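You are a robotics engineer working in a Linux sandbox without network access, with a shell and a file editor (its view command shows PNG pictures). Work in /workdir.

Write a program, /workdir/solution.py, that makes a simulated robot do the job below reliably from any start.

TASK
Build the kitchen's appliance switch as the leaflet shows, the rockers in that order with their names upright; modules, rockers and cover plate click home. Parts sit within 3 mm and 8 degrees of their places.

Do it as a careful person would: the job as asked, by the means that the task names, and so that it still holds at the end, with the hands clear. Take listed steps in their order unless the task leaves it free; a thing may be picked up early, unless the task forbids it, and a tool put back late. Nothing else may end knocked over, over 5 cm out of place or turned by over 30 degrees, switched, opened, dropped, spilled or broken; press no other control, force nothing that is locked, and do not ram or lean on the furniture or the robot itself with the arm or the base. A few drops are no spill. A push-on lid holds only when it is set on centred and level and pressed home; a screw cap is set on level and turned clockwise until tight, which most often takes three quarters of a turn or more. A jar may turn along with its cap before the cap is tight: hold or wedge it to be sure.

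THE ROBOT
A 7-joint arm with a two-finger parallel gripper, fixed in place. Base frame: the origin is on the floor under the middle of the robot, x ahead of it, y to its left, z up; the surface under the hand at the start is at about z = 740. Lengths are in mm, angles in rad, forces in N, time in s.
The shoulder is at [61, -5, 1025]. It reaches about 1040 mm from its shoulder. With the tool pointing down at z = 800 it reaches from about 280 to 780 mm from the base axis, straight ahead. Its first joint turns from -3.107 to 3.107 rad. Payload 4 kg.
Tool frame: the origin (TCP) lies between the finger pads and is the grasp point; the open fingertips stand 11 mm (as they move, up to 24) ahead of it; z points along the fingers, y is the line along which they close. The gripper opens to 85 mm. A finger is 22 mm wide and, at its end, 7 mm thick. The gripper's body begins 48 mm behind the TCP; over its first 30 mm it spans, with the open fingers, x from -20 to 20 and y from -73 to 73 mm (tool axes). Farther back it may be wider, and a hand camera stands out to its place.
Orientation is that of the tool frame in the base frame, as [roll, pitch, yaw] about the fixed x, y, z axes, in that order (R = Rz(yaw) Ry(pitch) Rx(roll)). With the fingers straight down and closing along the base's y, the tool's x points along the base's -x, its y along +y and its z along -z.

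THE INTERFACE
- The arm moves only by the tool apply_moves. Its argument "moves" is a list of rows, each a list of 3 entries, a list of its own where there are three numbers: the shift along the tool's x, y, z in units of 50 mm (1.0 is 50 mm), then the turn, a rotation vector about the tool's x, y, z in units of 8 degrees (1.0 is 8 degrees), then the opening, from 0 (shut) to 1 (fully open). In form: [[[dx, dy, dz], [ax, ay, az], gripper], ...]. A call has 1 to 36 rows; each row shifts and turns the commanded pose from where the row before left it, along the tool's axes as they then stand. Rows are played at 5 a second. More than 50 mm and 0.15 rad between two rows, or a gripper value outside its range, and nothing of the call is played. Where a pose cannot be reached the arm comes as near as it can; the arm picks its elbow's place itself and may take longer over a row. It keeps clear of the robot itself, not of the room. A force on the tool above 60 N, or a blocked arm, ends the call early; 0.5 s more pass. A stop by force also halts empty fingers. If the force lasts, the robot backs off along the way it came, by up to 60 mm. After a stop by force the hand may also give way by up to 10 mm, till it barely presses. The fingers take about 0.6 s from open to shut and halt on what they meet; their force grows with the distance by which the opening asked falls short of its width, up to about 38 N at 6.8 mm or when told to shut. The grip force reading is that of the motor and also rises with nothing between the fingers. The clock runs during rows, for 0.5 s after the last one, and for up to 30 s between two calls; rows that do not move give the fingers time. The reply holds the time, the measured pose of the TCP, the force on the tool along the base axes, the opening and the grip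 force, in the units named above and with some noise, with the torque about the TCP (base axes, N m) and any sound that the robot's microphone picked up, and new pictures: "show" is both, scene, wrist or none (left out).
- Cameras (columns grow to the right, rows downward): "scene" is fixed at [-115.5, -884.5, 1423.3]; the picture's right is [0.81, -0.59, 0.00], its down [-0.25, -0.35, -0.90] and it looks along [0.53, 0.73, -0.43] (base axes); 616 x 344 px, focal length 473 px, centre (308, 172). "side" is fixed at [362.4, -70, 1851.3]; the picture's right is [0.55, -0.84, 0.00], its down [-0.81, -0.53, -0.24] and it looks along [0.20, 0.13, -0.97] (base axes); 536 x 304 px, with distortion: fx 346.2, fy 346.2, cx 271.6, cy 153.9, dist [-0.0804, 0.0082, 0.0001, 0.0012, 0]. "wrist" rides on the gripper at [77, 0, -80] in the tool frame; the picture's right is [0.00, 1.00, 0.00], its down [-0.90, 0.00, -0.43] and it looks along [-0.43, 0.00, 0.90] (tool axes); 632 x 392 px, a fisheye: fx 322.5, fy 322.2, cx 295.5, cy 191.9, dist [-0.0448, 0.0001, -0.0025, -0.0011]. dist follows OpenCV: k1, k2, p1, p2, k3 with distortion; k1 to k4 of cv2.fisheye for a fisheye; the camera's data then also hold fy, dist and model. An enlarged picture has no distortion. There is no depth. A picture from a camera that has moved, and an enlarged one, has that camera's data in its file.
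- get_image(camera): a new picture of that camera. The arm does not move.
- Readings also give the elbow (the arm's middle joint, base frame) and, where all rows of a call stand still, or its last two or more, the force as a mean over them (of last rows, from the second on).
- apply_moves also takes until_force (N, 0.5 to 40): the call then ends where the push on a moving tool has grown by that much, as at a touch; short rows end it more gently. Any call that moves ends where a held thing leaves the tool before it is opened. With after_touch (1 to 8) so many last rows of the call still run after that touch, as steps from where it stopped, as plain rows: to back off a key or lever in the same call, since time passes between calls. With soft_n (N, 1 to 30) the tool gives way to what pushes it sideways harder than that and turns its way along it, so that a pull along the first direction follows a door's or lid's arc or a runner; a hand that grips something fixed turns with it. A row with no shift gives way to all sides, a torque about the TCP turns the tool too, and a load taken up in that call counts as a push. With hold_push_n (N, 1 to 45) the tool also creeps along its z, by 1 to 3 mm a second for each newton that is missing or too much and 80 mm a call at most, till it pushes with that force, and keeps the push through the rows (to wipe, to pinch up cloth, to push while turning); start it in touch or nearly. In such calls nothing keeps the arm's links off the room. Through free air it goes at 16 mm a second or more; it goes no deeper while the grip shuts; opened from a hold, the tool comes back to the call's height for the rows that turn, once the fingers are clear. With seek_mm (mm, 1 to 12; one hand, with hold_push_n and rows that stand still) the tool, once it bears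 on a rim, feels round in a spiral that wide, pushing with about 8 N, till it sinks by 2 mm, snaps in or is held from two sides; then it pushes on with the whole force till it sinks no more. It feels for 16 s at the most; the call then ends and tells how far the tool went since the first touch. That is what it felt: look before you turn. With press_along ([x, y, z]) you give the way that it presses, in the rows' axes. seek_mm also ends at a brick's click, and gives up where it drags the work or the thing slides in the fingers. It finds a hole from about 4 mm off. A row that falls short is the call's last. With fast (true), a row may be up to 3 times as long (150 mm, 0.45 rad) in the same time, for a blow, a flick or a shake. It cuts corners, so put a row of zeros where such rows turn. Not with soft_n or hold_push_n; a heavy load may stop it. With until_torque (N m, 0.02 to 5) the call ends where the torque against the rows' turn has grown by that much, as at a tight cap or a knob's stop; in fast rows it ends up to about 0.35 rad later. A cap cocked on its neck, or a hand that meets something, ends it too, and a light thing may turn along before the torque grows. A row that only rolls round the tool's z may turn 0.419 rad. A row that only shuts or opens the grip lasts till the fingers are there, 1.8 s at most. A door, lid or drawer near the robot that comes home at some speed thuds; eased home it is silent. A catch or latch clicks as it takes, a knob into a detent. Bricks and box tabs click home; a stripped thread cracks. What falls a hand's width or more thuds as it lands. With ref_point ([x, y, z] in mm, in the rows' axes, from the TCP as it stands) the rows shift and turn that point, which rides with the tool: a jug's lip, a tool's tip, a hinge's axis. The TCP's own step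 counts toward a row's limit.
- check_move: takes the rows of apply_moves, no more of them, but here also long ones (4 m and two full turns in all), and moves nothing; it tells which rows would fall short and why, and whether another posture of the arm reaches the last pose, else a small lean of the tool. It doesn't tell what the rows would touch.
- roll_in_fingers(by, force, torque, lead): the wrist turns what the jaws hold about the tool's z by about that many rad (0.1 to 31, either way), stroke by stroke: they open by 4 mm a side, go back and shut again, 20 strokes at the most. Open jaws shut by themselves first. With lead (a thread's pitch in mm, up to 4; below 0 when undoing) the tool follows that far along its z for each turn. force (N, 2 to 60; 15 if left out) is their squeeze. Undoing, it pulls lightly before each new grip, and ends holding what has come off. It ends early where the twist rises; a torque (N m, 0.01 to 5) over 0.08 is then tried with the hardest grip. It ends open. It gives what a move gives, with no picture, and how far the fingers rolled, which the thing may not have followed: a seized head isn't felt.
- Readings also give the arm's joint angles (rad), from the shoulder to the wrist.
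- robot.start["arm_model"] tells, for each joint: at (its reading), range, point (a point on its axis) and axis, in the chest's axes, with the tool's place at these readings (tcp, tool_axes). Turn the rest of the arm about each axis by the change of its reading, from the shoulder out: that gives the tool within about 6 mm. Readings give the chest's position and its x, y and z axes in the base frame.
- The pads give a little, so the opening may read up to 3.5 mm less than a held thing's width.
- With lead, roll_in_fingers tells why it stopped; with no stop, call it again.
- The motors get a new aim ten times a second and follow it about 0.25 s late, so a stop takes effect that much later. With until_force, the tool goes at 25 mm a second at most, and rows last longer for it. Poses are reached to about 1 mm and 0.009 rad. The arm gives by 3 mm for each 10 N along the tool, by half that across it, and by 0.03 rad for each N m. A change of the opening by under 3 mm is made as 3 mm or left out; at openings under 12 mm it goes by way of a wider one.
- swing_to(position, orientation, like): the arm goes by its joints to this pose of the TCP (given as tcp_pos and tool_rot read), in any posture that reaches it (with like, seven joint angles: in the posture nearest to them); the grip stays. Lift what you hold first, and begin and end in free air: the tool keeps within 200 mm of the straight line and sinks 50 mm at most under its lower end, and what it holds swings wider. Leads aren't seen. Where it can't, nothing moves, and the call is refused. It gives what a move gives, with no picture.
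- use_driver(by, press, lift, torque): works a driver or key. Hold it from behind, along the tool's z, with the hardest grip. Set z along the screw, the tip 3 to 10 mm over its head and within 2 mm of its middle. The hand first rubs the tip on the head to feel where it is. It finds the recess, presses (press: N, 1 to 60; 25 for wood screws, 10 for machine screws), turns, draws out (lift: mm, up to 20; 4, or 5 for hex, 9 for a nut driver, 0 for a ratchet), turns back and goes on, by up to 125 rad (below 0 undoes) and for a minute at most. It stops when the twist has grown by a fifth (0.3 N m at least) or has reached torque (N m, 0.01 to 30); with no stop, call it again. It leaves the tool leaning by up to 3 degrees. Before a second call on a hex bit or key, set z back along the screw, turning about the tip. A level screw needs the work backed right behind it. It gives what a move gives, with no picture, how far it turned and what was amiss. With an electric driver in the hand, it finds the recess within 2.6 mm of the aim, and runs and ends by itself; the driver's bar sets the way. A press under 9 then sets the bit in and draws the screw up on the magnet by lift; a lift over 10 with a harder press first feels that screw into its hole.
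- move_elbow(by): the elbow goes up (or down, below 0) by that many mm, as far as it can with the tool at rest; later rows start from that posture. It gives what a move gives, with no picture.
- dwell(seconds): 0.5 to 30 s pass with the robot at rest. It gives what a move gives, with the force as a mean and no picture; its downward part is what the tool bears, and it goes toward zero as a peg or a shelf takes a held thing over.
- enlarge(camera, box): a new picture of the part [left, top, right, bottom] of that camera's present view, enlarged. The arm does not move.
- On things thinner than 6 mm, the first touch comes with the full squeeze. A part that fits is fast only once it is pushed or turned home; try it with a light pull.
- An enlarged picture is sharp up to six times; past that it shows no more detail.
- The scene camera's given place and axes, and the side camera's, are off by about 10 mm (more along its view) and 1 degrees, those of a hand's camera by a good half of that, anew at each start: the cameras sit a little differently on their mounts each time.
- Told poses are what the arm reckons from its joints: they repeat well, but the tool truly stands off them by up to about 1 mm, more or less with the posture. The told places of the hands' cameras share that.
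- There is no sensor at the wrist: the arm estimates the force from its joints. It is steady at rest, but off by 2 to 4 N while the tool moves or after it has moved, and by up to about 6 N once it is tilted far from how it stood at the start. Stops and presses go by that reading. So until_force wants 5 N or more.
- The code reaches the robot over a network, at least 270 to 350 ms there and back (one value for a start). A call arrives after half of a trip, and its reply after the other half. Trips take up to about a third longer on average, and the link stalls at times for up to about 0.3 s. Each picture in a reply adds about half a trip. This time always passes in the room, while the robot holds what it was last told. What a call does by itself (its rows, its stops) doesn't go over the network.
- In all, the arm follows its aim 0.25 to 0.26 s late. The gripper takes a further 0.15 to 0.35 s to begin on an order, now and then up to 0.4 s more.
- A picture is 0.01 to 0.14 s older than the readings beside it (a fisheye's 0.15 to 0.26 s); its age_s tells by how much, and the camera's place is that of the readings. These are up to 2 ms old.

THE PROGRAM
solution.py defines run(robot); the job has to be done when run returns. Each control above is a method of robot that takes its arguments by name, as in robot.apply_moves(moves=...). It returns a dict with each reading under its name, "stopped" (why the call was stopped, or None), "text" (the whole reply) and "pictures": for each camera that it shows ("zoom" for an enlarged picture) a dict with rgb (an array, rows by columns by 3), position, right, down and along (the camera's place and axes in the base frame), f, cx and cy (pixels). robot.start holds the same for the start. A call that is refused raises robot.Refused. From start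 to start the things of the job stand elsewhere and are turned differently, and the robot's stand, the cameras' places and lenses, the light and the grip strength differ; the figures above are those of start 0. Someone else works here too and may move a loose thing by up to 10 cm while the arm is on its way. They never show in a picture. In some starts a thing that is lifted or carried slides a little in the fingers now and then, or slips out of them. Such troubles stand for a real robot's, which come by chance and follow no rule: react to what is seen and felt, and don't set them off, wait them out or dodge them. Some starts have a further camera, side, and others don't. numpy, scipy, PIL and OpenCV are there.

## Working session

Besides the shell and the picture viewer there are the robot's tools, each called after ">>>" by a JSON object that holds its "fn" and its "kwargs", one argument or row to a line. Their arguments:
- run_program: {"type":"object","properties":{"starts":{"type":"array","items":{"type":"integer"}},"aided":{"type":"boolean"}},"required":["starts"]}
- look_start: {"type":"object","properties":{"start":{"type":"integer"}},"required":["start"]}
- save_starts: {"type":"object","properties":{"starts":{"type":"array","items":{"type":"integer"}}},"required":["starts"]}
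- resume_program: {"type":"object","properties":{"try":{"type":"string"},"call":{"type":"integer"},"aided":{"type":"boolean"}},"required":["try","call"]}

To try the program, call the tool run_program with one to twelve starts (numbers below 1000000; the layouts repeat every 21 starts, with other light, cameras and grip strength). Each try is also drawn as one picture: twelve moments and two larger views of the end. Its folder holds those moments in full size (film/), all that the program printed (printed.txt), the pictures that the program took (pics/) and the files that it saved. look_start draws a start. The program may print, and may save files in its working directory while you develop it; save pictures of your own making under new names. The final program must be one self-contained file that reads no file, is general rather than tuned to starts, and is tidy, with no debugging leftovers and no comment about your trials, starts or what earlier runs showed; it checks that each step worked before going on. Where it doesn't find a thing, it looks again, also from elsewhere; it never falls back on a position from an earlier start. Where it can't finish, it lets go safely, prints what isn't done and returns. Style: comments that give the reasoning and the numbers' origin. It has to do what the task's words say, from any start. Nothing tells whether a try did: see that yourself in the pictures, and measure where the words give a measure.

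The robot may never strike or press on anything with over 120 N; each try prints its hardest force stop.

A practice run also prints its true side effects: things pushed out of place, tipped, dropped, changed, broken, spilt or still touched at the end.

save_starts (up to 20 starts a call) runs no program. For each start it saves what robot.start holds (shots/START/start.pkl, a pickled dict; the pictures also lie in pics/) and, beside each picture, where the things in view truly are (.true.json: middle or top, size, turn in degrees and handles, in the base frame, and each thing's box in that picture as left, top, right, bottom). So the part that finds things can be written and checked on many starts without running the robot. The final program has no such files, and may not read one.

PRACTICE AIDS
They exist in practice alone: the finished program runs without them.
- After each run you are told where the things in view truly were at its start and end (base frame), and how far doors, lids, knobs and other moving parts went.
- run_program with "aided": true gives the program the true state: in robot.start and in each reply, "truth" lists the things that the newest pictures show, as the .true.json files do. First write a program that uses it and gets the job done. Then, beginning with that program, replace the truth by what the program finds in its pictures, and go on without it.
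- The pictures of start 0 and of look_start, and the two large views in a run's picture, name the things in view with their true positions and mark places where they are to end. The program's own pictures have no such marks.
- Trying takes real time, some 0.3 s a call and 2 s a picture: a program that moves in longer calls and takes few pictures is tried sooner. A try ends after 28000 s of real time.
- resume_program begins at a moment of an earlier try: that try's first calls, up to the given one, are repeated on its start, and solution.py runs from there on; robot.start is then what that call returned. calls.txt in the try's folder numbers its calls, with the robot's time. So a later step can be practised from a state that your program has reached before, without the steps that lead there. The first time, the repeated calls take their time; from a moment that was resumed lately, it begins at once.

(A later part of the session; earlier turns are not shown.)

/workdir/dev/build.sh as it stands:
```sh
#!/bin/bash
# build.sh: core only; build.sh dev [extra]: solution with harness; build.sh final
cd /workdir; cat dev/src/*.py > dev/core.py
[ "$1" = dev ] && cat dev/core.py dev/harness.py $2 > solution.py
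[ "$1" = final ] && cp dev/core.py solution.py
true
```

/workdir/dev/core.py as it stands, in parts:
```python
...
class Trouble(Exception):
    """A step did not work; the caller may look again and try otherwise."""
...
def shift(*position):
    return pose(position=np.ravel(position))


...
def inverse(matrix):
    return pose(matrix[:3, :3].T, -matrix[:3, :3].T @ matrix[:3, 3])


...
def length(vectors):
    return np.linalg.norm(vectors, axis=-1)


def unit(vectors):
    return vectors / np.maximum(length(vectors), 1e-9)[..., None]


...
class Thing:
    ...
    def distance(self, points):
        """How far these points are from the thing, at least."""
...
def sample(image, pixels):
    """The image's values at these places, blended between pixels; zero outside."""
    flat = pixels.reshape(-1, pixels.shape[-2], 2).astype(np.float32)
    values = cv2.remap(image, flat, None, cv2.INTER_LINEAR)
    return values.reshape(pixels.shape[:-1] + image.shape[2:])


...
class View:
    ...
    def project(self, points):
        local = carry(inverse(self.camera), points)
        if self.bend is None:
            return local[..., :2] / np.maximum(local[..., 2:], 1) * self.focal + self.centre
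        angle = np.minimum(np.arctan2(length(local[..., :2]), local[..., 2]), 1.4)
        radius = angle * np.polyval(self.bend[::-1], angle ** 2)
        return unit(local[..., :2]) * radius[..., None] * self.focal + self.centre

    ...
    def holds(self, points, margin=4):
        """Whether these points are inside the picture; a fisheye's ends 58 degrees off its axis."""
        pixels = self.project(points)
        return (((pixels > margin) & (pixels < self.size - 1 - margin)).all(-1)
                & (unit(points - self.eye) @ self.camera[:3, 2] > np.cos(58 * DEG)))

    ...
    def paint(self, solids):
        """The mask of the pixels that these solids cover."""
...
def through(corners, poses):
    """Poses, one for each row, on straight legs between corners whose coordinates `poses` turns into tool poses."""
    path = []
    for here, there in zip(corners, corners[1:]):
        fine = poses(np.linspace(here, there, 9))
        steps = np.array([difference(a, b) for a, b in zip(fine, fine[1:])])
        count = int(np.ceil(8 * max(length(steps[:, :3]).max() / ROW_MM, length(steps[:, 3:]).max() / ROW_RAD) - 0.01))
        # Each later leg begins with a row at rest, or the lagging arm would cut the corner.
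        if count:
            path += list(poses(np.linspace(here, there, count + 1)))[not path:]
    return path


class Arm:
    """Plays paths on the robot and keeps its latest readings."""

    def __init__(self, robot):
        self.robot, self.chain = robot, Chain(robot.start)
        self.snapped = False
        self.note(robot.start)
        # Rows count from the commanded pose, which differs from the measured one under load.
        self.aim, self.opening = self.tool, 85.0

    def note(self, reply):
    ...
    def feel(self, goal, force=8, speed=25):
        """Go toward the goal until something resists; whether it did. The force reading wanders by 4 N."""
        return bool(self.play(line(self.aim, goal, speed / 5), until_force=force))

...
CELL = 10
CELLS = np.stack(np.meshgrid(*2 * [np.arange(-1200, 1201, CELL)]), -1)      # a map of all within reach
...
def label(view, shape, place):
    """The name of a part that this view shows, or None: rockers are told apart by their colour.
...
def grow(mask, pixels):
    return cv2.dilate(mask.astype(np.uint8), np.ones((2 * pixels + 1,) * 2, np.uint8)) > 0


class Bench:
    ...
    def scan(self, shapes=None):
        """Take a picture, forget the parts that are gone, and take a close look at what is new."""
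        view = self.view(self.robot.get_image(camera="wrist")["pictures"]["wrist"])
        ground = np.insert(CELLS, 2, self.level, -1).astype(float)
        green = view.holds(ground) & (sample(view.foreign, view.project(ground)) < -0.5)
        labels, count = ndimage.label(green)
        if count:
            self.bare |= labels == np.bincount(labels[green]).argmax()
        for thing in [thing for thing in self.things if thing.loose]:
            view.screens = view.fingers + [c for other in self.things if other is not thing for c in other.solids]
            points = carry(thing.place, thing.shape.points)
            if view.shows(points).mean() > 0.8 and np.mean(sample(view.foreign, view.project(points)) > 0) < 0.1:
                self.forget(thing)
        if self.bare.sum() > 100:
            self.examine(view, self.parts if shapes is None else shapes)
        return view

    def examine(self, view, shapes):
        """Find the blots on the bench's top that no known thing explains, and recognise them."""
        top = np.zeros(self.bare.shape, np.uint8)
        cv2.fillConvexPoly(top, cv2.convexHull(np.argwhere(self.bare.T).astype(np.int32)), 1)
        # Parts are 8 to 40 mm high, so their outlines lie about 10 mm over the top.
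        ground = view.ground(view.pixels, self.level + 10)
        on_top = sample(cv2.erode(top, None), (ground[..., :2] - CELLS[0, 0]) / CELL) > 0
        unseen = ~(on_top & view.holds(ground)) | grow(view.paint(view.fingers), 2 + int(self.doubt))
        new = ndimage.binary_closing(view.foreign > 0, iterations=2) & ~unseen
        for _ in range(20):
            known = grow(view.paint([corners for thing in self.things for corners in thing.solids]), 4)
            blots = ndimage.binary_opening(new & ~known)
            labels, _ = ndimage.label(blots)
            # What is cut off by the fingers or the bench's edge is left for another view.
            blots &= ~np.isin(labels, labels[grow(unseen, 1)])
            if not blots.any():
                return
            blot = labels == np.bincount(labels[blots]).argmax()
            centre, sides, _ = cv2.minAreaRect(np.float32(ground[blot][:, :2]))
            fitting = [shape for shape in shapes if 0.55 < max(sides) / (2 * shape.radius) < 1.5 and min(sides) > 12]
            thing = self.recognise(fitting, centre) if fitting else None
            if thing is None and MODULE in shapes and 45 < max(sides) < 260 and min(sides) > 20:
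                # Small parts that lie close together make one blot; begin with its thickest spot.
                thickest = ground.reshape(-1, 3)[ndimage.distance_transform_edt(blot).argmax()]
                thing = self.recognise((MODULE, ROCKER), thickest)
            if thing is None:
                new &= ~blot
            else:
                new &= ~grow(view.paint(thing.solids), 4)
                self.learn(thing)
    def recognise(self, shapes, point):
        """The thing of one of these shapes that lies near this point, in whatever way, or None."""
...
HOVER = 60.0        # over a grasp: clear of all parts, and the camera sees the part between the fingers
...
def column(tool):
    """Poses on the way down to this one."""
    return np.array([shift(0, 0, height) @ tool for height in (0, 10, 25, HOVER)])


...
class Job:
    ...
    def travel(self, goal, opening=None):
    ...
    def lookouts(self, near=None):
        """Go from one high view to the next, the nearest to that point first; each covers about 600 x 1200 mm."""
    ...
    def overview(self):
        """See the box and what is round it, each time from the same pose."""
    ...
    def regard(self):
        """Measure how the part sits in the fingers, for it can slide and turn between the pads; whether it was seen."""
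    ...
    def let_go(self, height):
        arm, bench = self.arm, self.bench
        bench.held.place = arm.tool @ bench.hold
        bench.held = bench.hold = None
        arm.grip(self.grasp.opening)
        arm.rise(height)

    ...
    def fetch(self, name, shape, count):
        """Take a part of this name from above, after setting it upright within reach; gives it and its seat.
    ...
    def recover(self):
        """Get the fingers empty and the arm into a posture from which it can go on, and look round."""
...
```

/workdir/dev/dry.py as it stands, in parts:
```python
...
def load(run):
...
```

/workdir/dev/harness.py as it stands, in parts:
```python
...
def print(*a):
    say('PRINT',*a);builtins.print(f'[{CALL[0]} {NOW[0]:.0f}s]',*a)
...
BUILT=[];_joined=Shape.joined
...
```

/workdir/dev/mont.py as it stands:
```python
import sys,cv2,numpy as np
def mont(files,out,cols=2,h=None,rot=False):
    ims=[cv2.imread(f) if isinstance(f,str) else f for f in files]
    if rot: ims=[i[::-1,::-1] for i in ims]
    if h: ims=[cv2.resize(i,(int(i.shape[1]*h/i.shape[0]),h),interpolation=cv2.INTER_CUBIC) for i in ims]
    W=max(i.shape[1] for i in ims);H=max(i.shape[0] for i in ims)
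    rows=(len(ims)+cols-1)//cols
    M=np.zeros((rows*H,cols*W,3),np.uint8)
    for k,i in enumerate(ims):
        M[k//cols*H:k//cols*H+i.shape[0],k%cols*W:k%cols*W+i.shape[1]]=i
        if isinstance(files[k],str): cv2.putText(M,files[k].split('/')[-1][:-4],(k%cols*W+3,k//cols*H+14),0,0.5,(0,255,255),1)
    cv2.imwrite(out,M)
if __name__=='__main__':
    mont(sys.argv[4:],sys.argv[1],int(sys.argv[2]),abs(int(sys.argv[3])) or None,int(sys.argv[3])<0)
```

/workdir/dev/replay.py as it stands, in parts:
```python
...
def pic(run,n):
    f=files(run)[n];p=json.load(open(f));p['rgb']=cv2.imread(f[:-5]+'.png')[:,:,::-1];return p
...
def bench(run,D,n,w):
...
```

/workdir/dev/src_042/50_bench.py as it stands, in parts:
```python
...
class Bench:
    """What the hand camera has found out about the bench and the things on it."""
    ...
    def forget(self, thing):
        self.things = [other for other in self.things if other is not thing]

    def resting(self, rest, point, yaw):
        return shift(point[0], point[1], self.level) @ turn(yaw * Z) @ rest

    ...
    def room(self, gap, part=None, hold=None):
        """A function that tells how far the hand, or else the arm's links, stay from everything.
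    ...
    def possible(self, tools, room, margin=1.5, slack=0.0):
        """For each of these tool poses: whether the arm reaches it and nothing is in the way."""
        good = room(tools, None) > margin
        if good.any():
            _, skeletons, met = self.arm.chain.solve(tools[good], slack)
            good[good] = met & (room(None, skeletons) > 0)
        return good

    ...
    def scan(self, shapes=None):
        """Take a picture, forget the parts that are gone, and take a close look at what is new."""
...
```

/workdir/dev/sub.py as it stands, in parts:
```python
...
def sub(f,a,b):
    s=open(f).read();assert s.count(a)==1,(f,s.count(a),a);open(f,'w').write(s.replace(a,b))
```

View /workdir/runs/043_start1010/film.png

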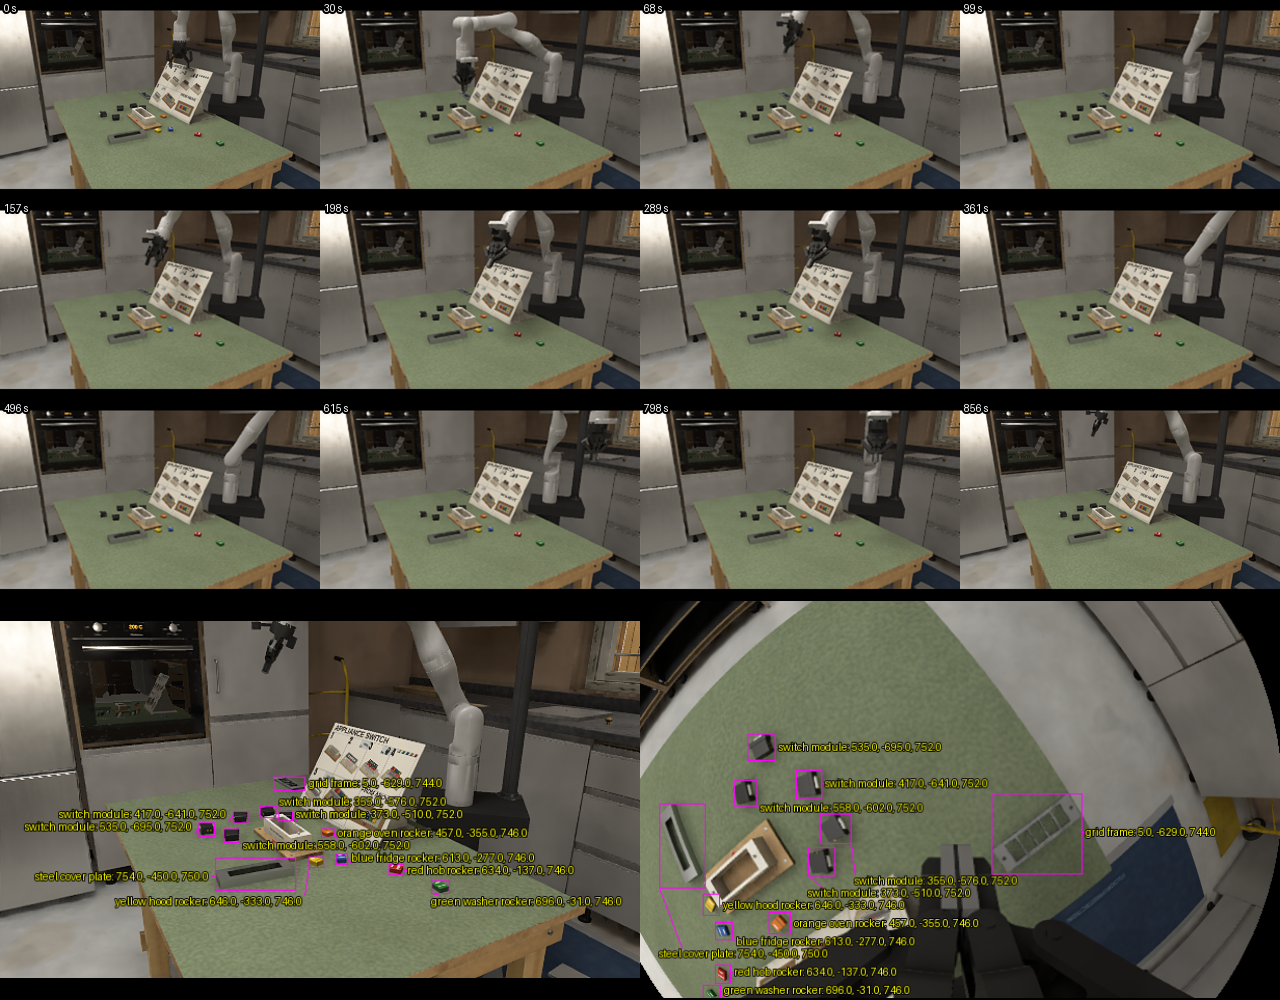

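```bash
cd /workdir && ls runs/043_start1010 runs/043_start1010/pics | head -70; sed -n 1,110p runs/043_start1010/calls.txt | cut -c1-150; cat dev/show.py; cat dev/replay.py
```

```text
runs/043_start1010:
calls.txt
film
film.png
pics
printed.txt
solution.py

runs/043_start1010/pics:
000_scene.json
000_scene.png
000_side.json
000_side.png
000_wrist.json
000_wrist.png
004_wrist.json
004_wrist.png
005_zoom.json
005_zoom.png
006_zoom.json
006_zoom.png
009_wrist.json
009_wrist.png
012_zoom.json
012_zoom.png
014_zoom.json
014_zoom.png
017_zoom.json
017_zoom.png
023_wrist.json
023_wrist.png
025_zoom.json
025_zoom.png
027_wrist.json
027_wrist.png
028_zoom.json
028_zoom.png
030_zoom.json
030_zoom.png
032_zoom.json
032_zoom.png
033_zoom.json
033_zoom.png
035_zoom.json
035_zoom.png
036_zoom.json
036_zoom.png
038_zoom.json
038_zoom.png
039_zoom.json
039_zoom.png
041_zoom.json
041_zoom.png
042_zoom.json
042_zoom.png
046_wrist.json
046_wrist.png
050_wrist.json
050_wrist.png
052_wrist.json
052_wrist.png
053_zoom.json
053_zoom.png
056_wrist.json
056_wrist.png
058_wrist.json
058_wrist.png
059_zoom.json
059_zoom.png
062_wrist.json
1 5.7 s apply_moves
2 7.3 s move_elbow
3 7.8 s get_image
4 8.5 s enlarge
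5 9.9 s enlarge
6 15.5 s apply_moves
7 15.8 s get_image
8 20.9 s apply_moves
9 21.4 s enlarge
10 25.3 s apply_moves
11 25.6 s enlarge
12 29.8 s apply_moves
13 30.1 s enlarge
14 32.4 s apply_moves
15 36.1 s apply_moves
16 37.4 s apply_moves
17 40.9 s apply_moves
18 41.4 s get_image
19 43.6 s enlarge
20 45.6 s apply_moves
21 46.0 s get_image
22 46.7 s enlarge
23 51.8 s enlarge
24 55.4 s enlarge
25 59.3 s enlarge
26 63.9 s enlarge
27 68.2 s enlarge
28 72.6 s enlarge
29 76.8 s enlarge
30 81.3 s enlarge
31 86.2 s enlarge
32 93.6 s apply_moves
33 94.0 s get_image
34 97.7 s apply_moves
35 99.2 s move_elbow
36 99.6 s get_image
37 102.2 s apply_moves
38 102.5 s get_image
39 103.3 s enlarge
40 109.3 s apply_moves
41 109.8 s get_image
42 113.1 s apply_moves
43 113.5 s get_image
44 114.3 s enlarge
45 123.1 s apply_moves
46 123.4 s get_image
47 124.3 s enlarge
48 128.5 s apply_moves
49 129.1 s get_image
50 130.1 s enlarge
51 132.2 s apply_moves
52 135.2 s apply_moves
53 137.0 s apply_moves
54 139.3 s apply_moves
55 140.7 s apply_moves
56 141.1 s get_image
57 147.4 s apply_moves
58 147.8 s get_image
59 148.8 s enlarge
60 152.2 s apply_moves
61 152.6 s get_image
62 156.7 s apply_moves
63 157.1 s get_image
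64 157.9 s enlarge
65 159.8 s apply_moves
66 160.2 s get_image
67 164.1 s apply_moves
68 164.5 s get_image
69 168.3 s apply_moves
70 168.7 s get_image
71 176.9 s apply_moves
72 177.3 s get_image
73 179.8 s apply_moves
74 180.2 s get_image
75 184.1 s apply_moves
76 185.5 s apply_moves
77 186.6 s apply_moves
78 187.1 s get_image
79 189.3 s apply_moves
80 189.7 s get_image
81 193.2 s apply_moves
82 193.6 s get_image
83 197.9 s apply_moves
84 198.3 s get_image
85 202.5 s apply_moves
86 203.0 s get_image
87 206.7 s apply_moves
88 208.2 s move_elbow
89 208.6 s get_image
90 213.2 s apply_moves
91 213.6 s get_image
92 218.5 s apply_moves
93 219.9 s apply_moves
94 220.3 s get_image
95 221.7 s apply_moves
96 222.2 s get_image
97 229.9 s apply_moves
98 230.4 s get_image
99 231.2 s enlarge
100 237.3 s apply_moves
101 237.7 s get_image
102 241.6 s apply_moves
103 242.1 s get_image
104 245.9 s apply_moves
105 246.3 s get_image
106 255.0 s apply_moves
107 255.3 s get_image
108 258.7 s apply_moves
109 259.1 s get_image
110 263.4 s apply_moves
import sys;sys.path.insert(0,'dev')
from replay import *
run='runs/'+sys.argv[1];F=files(run)
mont([F[int(n)][:-5]+'.png' for n in sys.argv[2:]],'dev/a.png',4,330)
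"""Offline replay of logged recognise/track calls."""
import pickle,sys,json,glob;sys.path.insert(0,'dev')
from core import *
from mont import mont
SH={s.name:s for s in (BOX,FRAME,MODULE,ROCKER,COVER,LEAFLET)}
import functools
@functools.cache
def files(run):
    calls=[e[1] for e in pickle.load(open(run+'/log.pkl','rb'))['log'] if e[0]=='call' and e[2] in('enlarge','get_image')]
    fs=sorted((f for f in glob.glob(f'{run}/pics/*.json') if '/000_' not in f),key=lambda f:int(f.split('/')[-1].split('_')[0]))
    return dict(zip(calls[::-1],fs[::-1]))
def pic(run,n):
    f=files(run)[n];p=json.load(open(f));p['rgb']=cv2.imread(f[:-5]+'.png')[:,:,::-1];return p
class R:
    def __init__(s,run,D,n): s.start=dict(D['start'],pictures=dict(wrist=pic_start(run)));s.run,s.n=run,n
    def enlarge(s,**k): return dict(pictures=dict(zoom=pic(s.run,s.n)))
    def get_image(s,**k): return dict(pictures=dict(wrist=pic(s.run,s.n)))
def pic_start(run):
    p=json.load(open(f'{run}/pics/000_wrist.json'));p['rgb']=cv2.imread(f'{run}/pics/000_wrist.png')[:,:,::-1];return p
def bench(run,D,n,w):
    r=R(run,D,n);a=Arm(r);b=Bench(r,a);a.gap=w['gap'];a.tool=w['tool'];b.level,b.mount,b.doubt=w['level'],w['mount'],w['doubt']
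    for sh,name,place,loose in w['things']:
        t=Thing(SH[sh],place,name);t.loose=loose;b.things.append(t)
    for sh,off in w.get('built',[]): b.things[0].shape=b.things[0].shape.joined(SH[sh],off)
    b.lacking=SH.get(w.get('lacking'))
    if w['held'] is not None: b.held,b.hold=b.things[w['held']],w['hold']
    z=b.zoom
    def zoom(*x,**k): b.last=z(*x,**k);return b.last
    b.zoom=zoom
    return b
def draw(v,shape,place,txt=''):
    im=(255*(v.rgb[:,:,::-1]/255.)**.65).astype(np.uint8).copy()
    if place is not None:
        pts,px,nm=v.outline(shape,place);o,c=v.ridges(px,nm,4);g=(c*np.exp(-.5*(o/1.2)**2)).max(1)
        for u,k in zip(px,g): cv2.circle(im,tuple(int(a*16) for a in u),26,(0,255,0) if k>.4 else (0,0,255),-1,cv2.LINE_AA,4)
    cv2.putText(im,txt,(5,22),0,.7,(0,255,255),2);return im
def redo(run,D,e):
    b=bench(run,D,e[1],e[2])
    if e[0]=='recognise':
        t=b.recognise([SH[s] for s in e[3]],e[4]);return b,t
    t=b.things[e[2]['index'][0]];k=dict(e[5]);t.fallen=e[2].get('fallen',False)
    if not np.allclose(t.place,e[2]['guess']): k['instead']=t;t=Thing(t.shape,e[2]['guess'],t.name)
    return b,(t if b.track(t,*e[4],**k) else None)
if __name__=='__main__':
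    run='runs/'+sys.argv[1];D=pickle.load(open(run+'/log.pkl','rb'));want=[int(a) for a in sys.argv[2:]];ims=[]
    for e in D['log']:
        if e[0] in('recognise','track') and e[1] in want:
            b,t=redo(run,D,e);ims.append(draw(b.last,t and t.shape,t and t.place,f'{e[1]} {t and t.name}'))
            print(e[1],e[0],t and (t.name,t.place[:3,3].round(1),t.up.round(2)))
    mont(ims,'dev/a.png',3 if len(ims)<7 else 4,632 if len(ims)<4 else 460)
```

```bash
cd /workdir && cat > dev/t_edge.py <<'E'
import sys;sys.path.insert(0,'dev')
from replay import *
runs=sorted(glob.glob('runs/04[12]_*'))+sorted(glob.glob('runs/034_*'))
ims=[];tot=0;cand=0
for run in runs:
    try: D=pickle.load(open(run+'/log.pkl','rb'))
    except Exception: continue
    scans=[e for e in D['log'] if e[0]=='scan']
    gets=[e[1] for e in D['log'] if e[0]=='call' and e[2]=='get_image']
    out=[]
    for e in scans[3::3]:
        n=max(g for g in gets if g<=e[1]);w=e[3]
        b=bench(run,D,n,w);b.bare=D['bare']
        view=b.view(pic(run,n));tot+=1
        top=np.zeros(b.bare.shape,np.uint8)
        cv2.fillConvexPoly(top,cv2.convexHull(np.argwhere(b.bare.T).astype(np.int32)),1)
        ground=view.ground(view.pixels,b.level+10);foot=view.ground(view.pixels,b.level)
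        on_top=sample(cv2.erode(top,None),(foot[...,:2]-CELLS[0,0])/CELL)>0
        blind=~view.holds(ground)|grow(view.paint(view.fingers),2+int(b.doubt))
        new=ndimage.binary_closing(view.foreign>0,iterations=2)&on_top&~blind
        known=grow(view.paint([c for t in b.things for c in t.solids]),4)
        blots=ndimage.binary_opening(new&~known);labels,cnt=ndimage.label(blots)
        blots&=~np.isin(labels,labels[grow(blind,1)])
        for l in np.unique(labels[blots&grow(~on_top,1)]):
            blot=labels==l;c,s,_=cv2.minAreaRect(np.float32(ground[blot][:,:2]))
            if min(s)>8:
                cand+=1;out.append((n,np.round(c).astype(int).tolist(),np.round(s).astype(int).tolist()))
                if len(ims)<12 and len(out)<3:
                    im=view.rgb[:,:,::-1].clip(0,255).astype(np.uint8).copy();im[blot]=(255,0,255);im[grow(on_top,1)&~on_top]=(0,255,255);ims.append(im)
    print(run,len(out),out[:3])
print(tot,cand)
if ims: mont(ims,'dev/a.png',3,500)
E
OMP_NUM_THREADS=1 python dev/t_edge.py
```

```text
runs/041_start106 0 []
runs/041_start116 2 [(463, [721, 724], [11, 12]), (463, [706, 724], [12, 11])]
runs/041_start168 0 []
runs/041_start171 2 [(199, [921, -568], [19, 11]), (205, [303, -562], [9, 12])]
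runs/041_start190 0 []
runs/041_start195 0 []
runs/041_start253 6 [(13, [938, -327], [11, 42]), (13, [888, -327], [9, 15]), (13, [812, -328], [18, 10])]
runs/041_start257 0 []
runs/041_start309 1 [(37, [1007, 396], [180, 15])]
runs/041_start331 1 [(246, [793, 710], [618, 146])]
runs/041_start339 9 [(43, [455, 620], [10, 13]), (163, [891, 626], [10, 9]), (163, [806, 626], [18, 9])]
runs/041_start376 37 [(34, [538, -527], [14, 572]), (78, [673, -513], [15, 205]), (78, [509, -510], [71, 19])]
runs/042_start126 1 [(229, [1067, 445], [324, 33])]
runs/042_start127 0 []
runs/042_start130 2 [(38, [1050, 331], [8, 18]), (194, [361, 655], [18, 44])]
runs/042_start189 1 [(231, [1061, 442], [24, 311])]
runs/042_start313 4 [(37, [492, -537], [36, 539]), (49, [483, -522], [35, 479]), (49, [218, 322], [212, 9])]
runs/042_start376 5 [(34, [504, -527], [15, 462]), (70, [636, -513], [15, 131]), (157, [643, -511], [18, 137])]
runs/034_start244 0 []
runs/034_start245 5 [(31, [676, -527], [15, 334]), (391, [626, -525], [8, 9]), (391, [589, -525], [10, 9])]
runs/034_start246 6 [(10, [554, 779], [10, 101]), (10, [495, 779], [8, 12]), (10, [481, 780], [8, 10])]
runs/034_start247 3 [(32, [986, 417], [9, 289]), (32, [957, 568], [14, 28]), (32, [632, 570], [618, 27])]
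runs/034_start248 0 []
runs/034_start249 0 []
runs/034_start250 0 []
runs/034_start251 0 []
runs/034_start252 1 [(273, [1062, 437], [304, 25])]
runs/034_start253 0 []
runs/034_start254 0 []
runs/034_start255 0 []
515 86
```

View /workdir/dev/a.png

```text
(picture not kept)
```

```bash
cd /workdir && python - <<'E'
s=open('dev/t_edge.py').read()
a=s.index("        top=np.zeros");b=s.index("        blind=")
s=s[:a]+'''        cells=np.insert(CELLS,2,b.level,-1).astype(float)
        green=view.holds(cells)&(sample(view.foreign,view.project(cells))<-0.5)&b.bare
        if green.sum()<100: print('few',green.sum());continue
        top=np.zeros(b.bare.shape,np.float32)
        cv2.fillConvexPoly(top,cv2.convexHull(np.argwhere(green.T).astype(np.int32)),1)
        ground=view.ground(view.pixels,b.level+10);foot=view.ground(view.pixels,b.level)
        on_top=sample(top,(foot[...,:2]-CELLS[0,0])/CELL)>0.99
'''+s[b:]
s=s.replace("min(s)>8","min(s)>8 and 15<max(s)<260").replace("scans[3::3]","scans[3::2]").replace("3,500","3,440")
open('dev/t_edge2.py','w').write(s)
E
OMP_NUM_THREADS=1 python dev/t_edge2.py
```

```text
runs/041_start106 0 []
runs/041_start116 0 []
runs/041_start168 0 []
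runs/041_start171 1 [(545, [284, -144], [14, 45])]
runs/041_start190 0 []
runs/041_start195 0 []
runs/041_start253 0 []
runs/041_start257 0 []
runs/041_start309 0 []
runs/041_start331 0 []
runs/041_start339 0 []
runs/041_start376 9 [(495, [580, -535], [15, 185]), (495, [426, -529], [8, 61]), (615, [576, -534], [18, 194])]
runs/042_start126 0 []
runs/042_start127 0 []
runs/042_start130 0 []
runs/042_start189 0 []
runs/042_start313 0 []
runs/042_start376 0 []
runs/034_start244 0 []
runs/034_start245 1 [(394, [643, 259], [13, 23])]
runs/034_start246 0 []
runs/034_start247 1 [(29, [555, -503], [60, 40])]
runs/034_start248 0 []
runs/034_start249 0 []
runs/034_start250 0 []
runs/034_start251 0 []
runs/034_start252 0 []
runs/034_start253 0 []
runs/034_start254 0 []
runs/034_start255 0 []
772 12
```

View /workdir/dev/a.png

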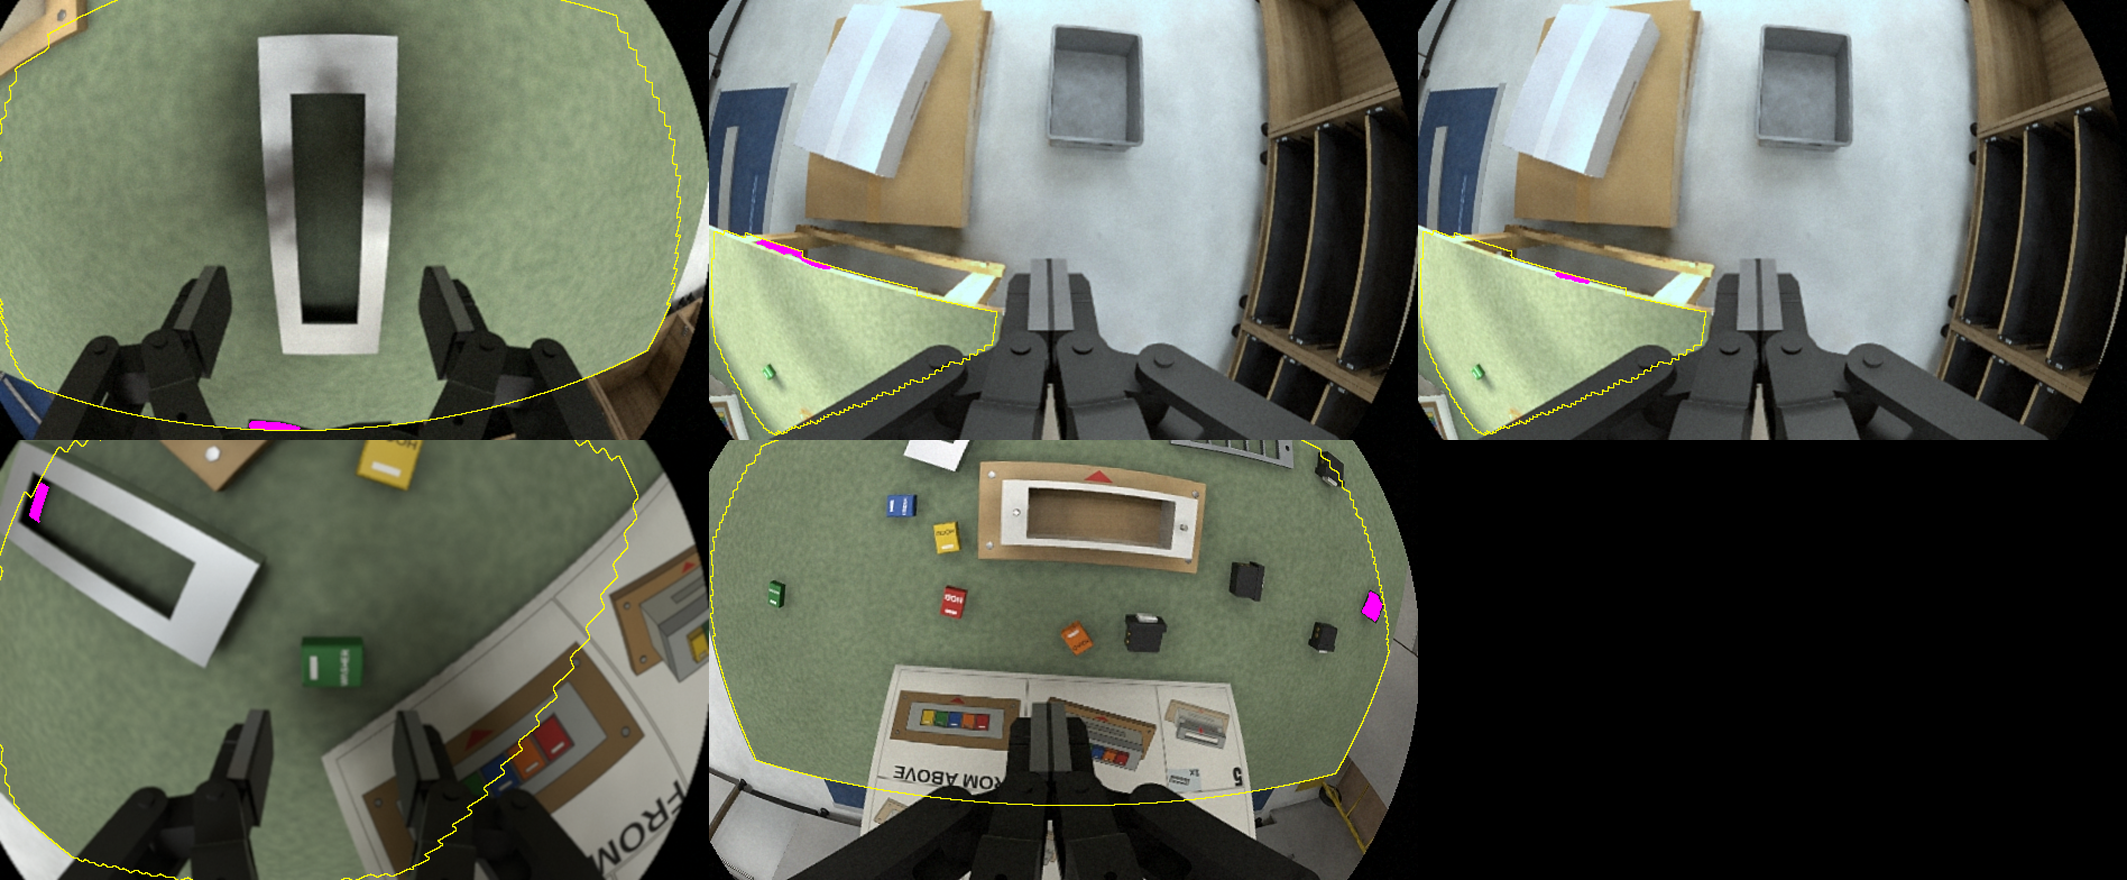

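```bash
cd /workdir && cat dev/sub.py dev/x_drop2.py dev/x_lift.py && cat > /tmp/e.py <<'E'
import sys;sys.path.insert(0,'dev')
from sub import *
sub(B,'''        if self.bare.sum() > 100:
            self.examine(view, self.parts if shapes is None else shapes)
        return view

    def examine(self, view, shapes):
        """Find the blots on the bench's top that no known thing explains, and recognise them."""
        top = np.zeros(self.bare.shape, np.uint8)
        cv2.fillConvexPoly(top, cv2.convexHull(np.argwhere(self.bare.T).astype(np.int32)), 1)
        # Parts are 8 to 40 mm high, so their outlines lie about 10 mm over the top.
        ground = view.ground(view.pixels, self.level + 10)
        on_top = sample(cv2.erode(top, None), (ground[..., :2] - CELLS[0, 0]) / CELL) > 0
        unseen = ~(on_top & view.holds(ground)) | grow(view.paint(view.fingers), 2 + int(self.doubt))
        new = ndimage.binary_closing(view.foreign > 0, iterations=2) & ~unseen
''','''        if count:
            self.examine(view, green & self.bare, self.parts if shapes is None else shapes)
        return view

    def examine(self, view, green, shapes):
        """Find the blots on the bench's top that no known thing explains, and recognise them."""
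        # The top is convex, so it fills the hull of the cells that are green in this view.
        top = np.zeros(green.shape, np.float32)
        cv2.fillConvexPoly(top, cv2.convexHull(np.argwhere(green.T).astype(np.int32)), 1)
        beyond = sample(top, (view.ground(view.pixels, self.level)[..., :2] - CELLS[0, 0]) / CELL) < 0.99
        # Parts are 8 to 40 mm high, so their outlines lie about 10 mm over the top.
        ground = view.ground(view.pixels, self.level + 10)
        blind = ~view.holds(ground) | grow(view.paint(view.fingers), 2 + int(self.doubt))
        new = ndimage.binary_closing(view.foreign > 0, iterations=2) & ~blind & ~beyond
''')
sub(B,'''            # What is cut off by the fingers or the bench's edge is left for another view.
            blots &= ~np.isin(labels, labels[grow(unseen, 1)])
            if not blots.any():
                return
            blot = labels == np.bincount(labels[blots]).argmax()
            centre, sides, _ = cv2.minAreaRect(np.float32(ground[blot][:, :2]))
            fitting = [shape for shape in shapes if 0.55 < max(sides) / (2 * shape.radius) < 1.5 and min(sides) > 12]
            thing = self.recognise(fitting, centre) if fitting else None
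''','''            # What is cut off is left for another view; but a part that is lacking may overhang the bench's edge.
            blots &= ~np.isin(labels, labels[grow(blind if self.lacking else blind | beyond, 1)])
            if not blots.any():
                return
            blot = labels == np.bincount(labels[blots]).argmax()
            centre, sides, _ = cv2.minAreaRect(np.float32(ground[blot][:, :2]))
            cut = ground[blot & grow(beyond, 1)][:, :2]
            # With more than half of it beyond the edge, a part would fall.
            smallest, thinnest = (0.35, 8) if len(cut) else (0.55, 12)
            fitting = [shape for shape in shapes if smallest < max(sides) / (2 * shape.radius) < 1.5]
            if len(cut) and fitting:
                centre += unit(cut.mean(0) - centre) * max(0, self.lacking.radius - max(sides) / 2)
            thing = self.recognise(fitting, centre) if fitting and min(sides) > thinnest else None
''')
E
echo
```

```text
A,B,G,J,V,S='dev/src/40_arm.py','dev/src/50_bench.py','dev/src/60_grasp.py','dev/src/70_job.py','dev/src/30_view.py','dev/src/20_shapes.py'
def sub(f,a,b):
    s=open(f).read();assert s.count(a)==1,(f,s.count(a),a);open(f,'w').write(s.replace(a,b))

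# dev: open the fingers once for each chosen part, close to the pose over its seat
DROPPED=set();_set_in=Job.set_in;KEYS=[0,6,7,8,9,10,11]
def set_in(self,seat):
    key=len(BUILT);part=self.bench.held
    if key not in DROPPED and key in KEYS:
        DROPPED.add(key)
        rng=np.random.default_rng(key+int(abs(self.robot.start['joint angles'][0]*1e4+self.anchor[0,3]*100)))
        s=rng.choice([.5,2,5,10])
        off=shift(rng.normal(0,s),rng.normal(0,s),self.headroom(part,seat))@turn(rng.normal(0,s/100)*Z)
        self.travel(self.box.place@shift(seat[:3,3])@off@pose(seat[:3,:3])@inverse(self.bench.hold))
        self.arm.grip(self.grasp.opening);self.arm.rise(40);self.arm.grip(0)
        say('DROP',part.name,r1(off[:3,3]))
        raise Trouble('test drop')
    return _set_in(self,seat)
Job.set_in=set_in
_mount=Job.mount
def mount(self,*a):
    n=[0];rec=self.recover
    if len(BUILT)>max(KEYS): raise KeyboardInterrupt
    def r():
        n[0]+=1
        if n[0]>4: raise KeyboardInterrupt from None
        rec()
    self.recover=r
    try: return _mount(self,*a)
    finally: del self.recover
Job.mount=mount

# dev: before a chosen step, lift the frame with all on it off the box and set it down nearby
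LIFTED=[];_mount=Job.mount
def mount(self,name,shape,count=1):
    rng=np.random.default_rng(int(abs(self.robot.start['joint angles'][0]*1e4+self.anchor[0,3]*100)))
    key=rng.choice([2,3,4,5,6,8])
    if len(BUILT)==key and not LIFTED and name!='frame':
        LIFTED.append(1)
        self.earlier[name]=self.earlier.get(name) or self.overview()
        arm,b=self.arm,self.bench
        tool=self.over(self.anchor@shift(0,0,1.5),50)
        self.travel(shift(0,0,60)@tool,66);arm.go(tool);arm.grip(0);arm.rise(60)
        free=b.free_map(None);c=CELLS[(free>100)&(length(CELLS)<700)&(length(CELLS)>400)]
        if not len(c): c=CELLS[(free>70)&(length(CELLS)<720)&(length(CELLS)>400)]
        p=c[np.argmin(length(c-self.anchor[:2,3]))]
        goal=shift(*(p-self.anchor[:2,3]),0)@arm.aim
        arm.go(goal);arm.go(shift(0,0,-60-52+24)@goal);arm.grip(66);arm.rise(90)
        say('DROP work at',p,'after',key)
    if LIFTED and len(BUILT)>key+2 and name!='frame': raise KeyboardInterrupt
    n=[0];rec=self.recover
    def r():
        n[0]+=1
        if n[0]>4: raise KeyboardInterrupt from None
        rec()
    self.recover=r
    try: return _mount(self,name,shape,count)
    finally: self.recover=rec
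Job.mount=mount
```

```bash
cd /workdir && python - <<'E'
s=open('/tmp/e.py').read()
a=s.index("            cut = ground[blot");b=s.rindex("''')")
s=s[:a]+'''            fitting = [shape for shape in shapes if 0.55 < max(sides) / (2 * shape.radius) < 1.5 and min(sides) > 12]
            cut = ground[blot & grow(beyond, 1)][:, :2]
            if len(cut):
                # The rest of its length lies beyond the edge; it would fall if that were much more than half.
                share = max(sides) / (2 * self.lacking.radius)
                centre = centre + unit(cut.mean(0) - centre) * max(0, 1 - share) * self.lacking.radius
                fitting = [self.lacking] if 0.35 < share < 1.5 and min(sides) > 8 else []
            thing = self.recognise(fitting, centre) if fitting else None
'''+s[b:]
s=s.replace('''        if count:
            self.examine(view, green''','''        if count:
            self.examine(view, green''')
exec(s)
sub(B,'''        if count:
            self.bare |= labels == np.bincount(labels[green]).argmax()
        for thing''','''        if count:
            self.bare |= labels == np.bincount(labels[green]).argmax()
        for thing''')
E
sed -n '/def scan/,/def recognise/p' dev/src/50_bench.py; awk 'length>120' dev/src/*.py
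cat > dev/x_edge.py <<'E'

# dev: before a chosen step, carry that step's part to the bench's edge, leave it there and forget it
EDGED=set();_mount=Job.mount
def mount(self,name,shape,count=1):
    key=len(BUILT);b,arm=self.bench,self.arm
    rng=np.random.default_rng(key+int(abs(self.robot.start['joint angles'][0]*1e4+self.anchor[0,3]*100)))
    if key>max(KEYS): raise KeyboardInterrupt
    if key in KEYS and key not in EDGED:
        EDGED.add(key)
        try:
            self.tried=[];self.earlier[name]=self.earlier.get(name) or self.overview()
            part,seat=self.fetch(name,shape,count);self.regard()
            inside=rng.uniform(25,40) if shape.long else rng.uniform(12,20)
            # the edge as the high views of this run saw it
            planes=ConvexHull(np.vstack(EDGE)).equations
            depth=-(CELLS@planes[:,:2].T+planes[:,2]).max(-1);r=length(CELLS)
            c=CELLS[(abs(depth-inside)<3)&(r>400)&(r<720)]
            c=[p for p in c[rng.permutation(len(c))] if min(t.distance(np.array([[*p,b.level+5.]]))[0] for t in b.things if t is not part)>shape.radius+25]
            for p in c[:40]:
                goal=b.resting(shape.rests[0],p,rng.uniform(0,6.28));tool=goal@inverse(b.hold)
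                if b.possible(column(tool),b.room(self.grasp.opening,part)).all(): break
            else: raise Trouble('no edge spot')
            self.travel(shift(0,0,25)@tool);arm.feel(shift(0,0,-2)@tool,6,15);self.let_go(HOVER);b.forget(part)
            builtins.print('edge',name,p,round(inside));self.overview_post()
        except Trouble as t: print('setup failed',t);self.recover()
    n=[0];rec=self.recover
    def r():
        n[0]+=1
        if n[0]>3: raise KeyboardInterrupt from None
        rec()
    self.recover=r
    try: return _mount(self,name,shape,count)
    finally: self.recover=rec
Job.mount=mount
Job.overview_post=lambda s:s.travel(s.post,85)
KEYS=[0,1,6,7,11];EDGE=[];_examine=Bench.examine
def examine(s,view,green,shapes):
    if s.doubt<2 and view.eye[2]>s.level+330: EDGE.append(CELLS[ndimage.binary_opening(green,iterations=2)&(length(CELLS-view.eye[:2])<520)])
    return _examine(s,view,green,shapes)
Bench.examine=examine
_survey=Job.survey
def survey(s,enough,near=None):
    if near is None:
        for i,_ in enumerate(s.lookouts()):
            s.bench.scan()
            if i>5 and enough(): return
    else: _survey(s,enough,near)
Job.survey=survey
E
dev/build.sh dev
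```

```text
    def scan(self, shapes=None):
        """Take a picture, forget the parts that are gone, and take a close look at what is new."""
        view = self.view(self.robot.get_image(camera="wrist")["pictures"]["wrist"])
        ground = np.insert(CELLS, 2, self.level, -1).astype(float)
        green = view.holds(ground) & (sample(view.foreign, view.project(ground)) < -0.5)
        labels, count = ndimage.label(green)
        if count:
            self.bare |= labels == np.bincount(labels[green]).argmax()
        for thing in [thing for thing in self.things if thing.loose]:
            view.screens = view.fingers + [c for other in self.things if other is not thing for c in other.solids]
            points = carry(thing.place, thing.shape.points)
            if view.shows(points).mean() > 0.8 and np.mean(sample(view.foreign, view.project(points)) > 0) < 0.1:
                self.forget(thing)
        if count:
            self.examine(view, green & self.bare, self.parts if shapes is None else shapes)
        return view

    def examine(self, view, green, shapes):
        """Find the blots on the bench's top that no known thing explains, and recognise them."""
        # The top is convex, so it fills the hull of the cells that are green in this view.
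        top = np.zeros(green.shape, np.float32)
        cv2.fillConvexPoly(top, cv2.convexHull(np.argwhere(green.T).astype(np.int32)), 1)
        beyond = sample(top, (view.ground(view.pixels, self.level)[..., :2] - CELLS[0, 0]) / CELL) < 0.99
        # Parts are 8 to 40 mm high, so their outlines lie about 10 mm over the top.
        ground = view.ground(view.pixels, self.level + 10)
        blind = ~view.holds(ground) | grow(view.paint(view.fingers), 2 + int(self.doubt))
        new = ndimage.binary_closing(view.foreign > 0, iterations=2) & ~blind & ~beyond
        for _ in range(20):
            known = grow(view.paint([corners for thing in self.things for corners in thing.solids]), 4)
            blots = ndimage.binary_opening(new & ~known)
            labels, _ = ndimage.label(blots)
            # What is cut off is left for another view; but a part that is lacking may overhang the bench's edge.
            blots &= ~np.isin(labels, labels[grow(blind if self.lacking else blind | beyond, 1)])
            if not blots.any():
                return
            blot = labels == np.bincount(labels[blots]).argmax()
            centre, sides, _ = cv2.minAreaRect(np.float32(ground[blot][:, :2]))
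            fitting = [shape for shape in shapes if 0.55 < max(sides) / (2 * shape.radius) < 1.5 and min(sides) > 12]
            cut = ground[blot & grow(beyond, 1)][:, :2]
            if len(cut):
                # The rest of its length lies beyond the edge; it would fall if that were much more than half.
                share = max(sides) / (2 * self.lacking.radius)
                centre = centre + unit(cut.mean(0) - centre) * max(0, 1 - share) * self.lacking.radius
                fitting = [self.lacking] if 0.35 < share < 1.5 and min(sides) > 8 else []
            thing = self.recognise(fitting, centre) if fitting else None
            if thing is None and MODULE in shapes and 45 < max(sides) < 260 and min(sides) > 20:
                # Small parts that lie close together make one blot; begin with its thickest spot.
                thickest = ground.reshape(-1, 3)[ndimage.distance_transform_edt(blot).argmax()]
                thing = self.recognise((MODULE, ROCKER), thickest)
            if thing is None:
                new &= ~blot
            else:
                new &= ~grow(view.paint(thing.solids), 4)
                self.learn(thing)

    def recognise(self, shapes, point):
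```

```bash
cd /workdir && python - <<'E'
import sys;sys.path.insert(0,'dev')
from sub import *
blk='''        ground = np.insert(CELLS, 2, self.level, -1).astype(float)
        green = view.holds(ground) & (sample(view.foreign, view.project(ground)) < -0.5)
        labels, count = ndimage.label(green)
        if count:
            self.bare |= labels == np.bincount(labels[green]).argmax()
'''
sub(B,blk,'')
sub(B,'''        if count:
            self.examine(view, green''',blk+'''            self.examine(view, green''')
E
sed -n '/def scan/,/def examine/p' dev/src/50_bench.py; dev/build.sh dev; python -c "import ast;ast.parse(open('solution.py').read())"
```

```text
    def scan(self, shapes=None):
        """Take a picture, forget the parts that are gone, and take a close look at what is new."""
        view = self.view(self.robot.get_image(camera="wrist")["pictures"]["wrist"])
        for thing in [thing for thing in self.things if thing.loose]:
            view.screens = view.fingers + [c for other in self.things if other is not thing for c in other.solids]
            points = carry(thing.place, thing.shape.points)
            if view.shows(points).mean() > 0.8 and np.mean(sample(view.foreign, view.project(points)) > 0) < 0.1:
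                self.forget(thing)
        ground = np.insert(CELLS, 2, self.level, -1).astype(float)
        green = view.holds(ground) & (sample(view.foreign, view.project(ground)) < -0.5)
        labels, count = ndimage.label(green)
        if count:
            self.bare |= labels == np.bincount(labels[green]).argmax()
            self.examine(view, green & self.bare, self.parts if shapes is None else shapes)
        return view

    def examine(self, view, green, shapes):
```

>>> {"fn": "run_program", "kwargs": {
  "starts": [1010]
}}

```text
start 1010: the program ran to its end; ended at 1016 s after 542 calls; force stops 0; side effects: none; picture: runs/044_start1010/film.png
truly, at the start (base frame, mm): grid frame middle [95.0, -584.0, 744.0], turned 40.0 degrees; switch module middle [558.0, -602.0, 752.0], turned 28.0 degrees; switch module middle [417.0, -641.0, 752.0], turned 24.0 degrees; switch module middle [355.0, -576.0, 752.0], turned 40.0 degrees; switch module middle [535.0, -695.0, 752.0], turned 126.0 degrees; switch module middle [373.0, -510.0, 752.0], turned 21.0 degrees; red hob rocker middle [634.0, -137.0, 746.0], turned 173.0 degrees; orange oven rocker middle [457.0, -355.0, 746.0], turned -37.0 degrees; blue fridge rocker middle [613.0, -277.0, 746.0], turned 112.0 degrees; green washer rocker middle [696.0, -31.0, 746.0], turned 132.0 degrees; yellow hood rocker middle [646.0, -333.0, 746.0], turned 152.0 degrees; steel cover plate middle [754.0, -450.0, 750.0], turned 129.0 degrees; appliance switch leaflet middle [309.0, -294.0, 873.0], turned 48.0 degrees
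truly, at the end (base frame, mm): grid frame middle [545.0, -445.0, 796.0], turned 45.0 degrees; switch module middle [580.0, -410.0, 794.0], turned 45.0 degrees; switch module middle [545.0, -445.0, 794.0], turned 45.0 degrees; switch module middle [527.0, -463.0, 794.0], turned 45.0 degrees; switch module middle [563.0, -428.0, 794.0], turned 45.0 degrees; switch module middle [509.0, -480.0, 794.0], turned 45.0 degrees; red hob rocker middle [509.0, -480.0, 815.0], turned 45.0 degrees; orange oven rocker middle [527.0, -463.0, 815.0], turned 45.0 degrees; blue fridge rocker middle [545.0, -445.0, 815.0], turned 45.0 degrees; green washer rocker middle [563.0, -428.0, 815.0], turned 45.0 degrees; yellow hood rocker middle [580.0, -410.0, 815.0], turned 45.0 degrees; steel cover plate middle [544.0, -445.0, 802.0], turned 45.0 degrees; appliance switch leaflet middle [309.0, -294.0, 873.0], turned 48.0 degrees
[56 126s] Trying again: the arm did not get there (stopped in row 10: the held thing left the tool; the commanded pose is now the measured one).
[354 686s] Trying again: the arm did not get there (stopped in row 14: the held thing left the tool; the commanded pose is now the measured one).
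[542 1015s] The switch is built.
calls 542 t 1015.0 cpu 119
```

>>> {"fn": "resume_program", "kwargs": {
  "try": "043_start1010",
  "call": 71
}}

```text
start 1010: the program crashed; ended at 177 s after 0 calls; force stops 0; side effects: none; picture: runs/045_start1010/film.png
truly, at the start (base frame, mm): grid frame middle [95.0, -584.0, 744.0], turned 40.0 degrees; switch module middle [558.0, -602.0, 752.0], turned 28.0 degrees; switch module middle [417.0, -641.0, 752.0], turned 24.0 degrees; switch module middle [355.0, -576.0, 752.0], turned 40.0 degrees; switch module middle [535.0, -695.0, 752.0], turned 126.0 degrees; switch module middle [373.0, -510.0, 752.0], turned 21.0 degrees; red hob rocker middle [634.0, -137.0, 746.0], turned 173.0 degrees; orange oven rocker middle [457.0, -355.0, 746.0], turned -37.0 degrees; blue fridge rocker middle [613.0, -277.0, 746.0], turned 112.0 degrees; green washer rocker middle [696.0, -31.0, 746.0], turned 132.0 degrees; yellow hood rocker middle [646.0, -333.0, 746.0], turned 152.0 degrees; steel cover plate middle [754.0, -450.0, 750.0], turned 129.0 degrees; appliance switch leaflet middle [309.0, -294.0, 873.0], turned 48.0 degrees
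truly, at the end (base frame, mm): grid frame middle [5.0, -629.0, 744.0], turned 46.0 degrees; switch module middle [558.0, -602.0, 752.0], turned 28.0 degrees; switch module middle [417.0, -641.0, 752.0], turned 24.0 degrees; switch module middle [355.0, -576.0, 752.0], turned 40.0 degrees; switch module middle [535.0, -695.0, 752.0], turned 126.0 degrees; switch module middle [373.0, -510.0, 752.0], turned 21.0 degrees; red hob rocker middle [634.0, -137.0, 746.0], turned 173.0 degrees; orange oven rocker middle [457.0, -355.0, 746.0], turned -37.0 degrees; blue fridge rocker middle [613.0, -277.0, 746.0], turned 112.0 degrees; green washer rocker middle [696.0, -31.0, 746.0], turned 132.0 degrees; yellow hood rocker middle [646.0, -333.0, 746.0], turned 152.0 degrees; steel cover plate middle [754.0, -450.0, 750.0], turned 129.0 degrees
[0 0s] , line 1340, in __init__
    self.bench, self.chain = Bench(robot, self.arm), self.arm.chain
                             ~~~~~^^^^^^^^^^^^^^^^^
  File "solution.py", line 917, in __init__
    self.lens = View(robot.start["pictures"]["wrist"], 1, self.mount, arm.tool, arm.gap)
                     ~~~~~~~~~~~~~~~~~~~~~~~^^^^^^^^^
KeyError: 'wrist'

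Traceback (most recent call last):
  File "solution.py", line 2003, in run
    b=JOB[0].bench
      ~~~^^^
IndexError: list index out of range
```

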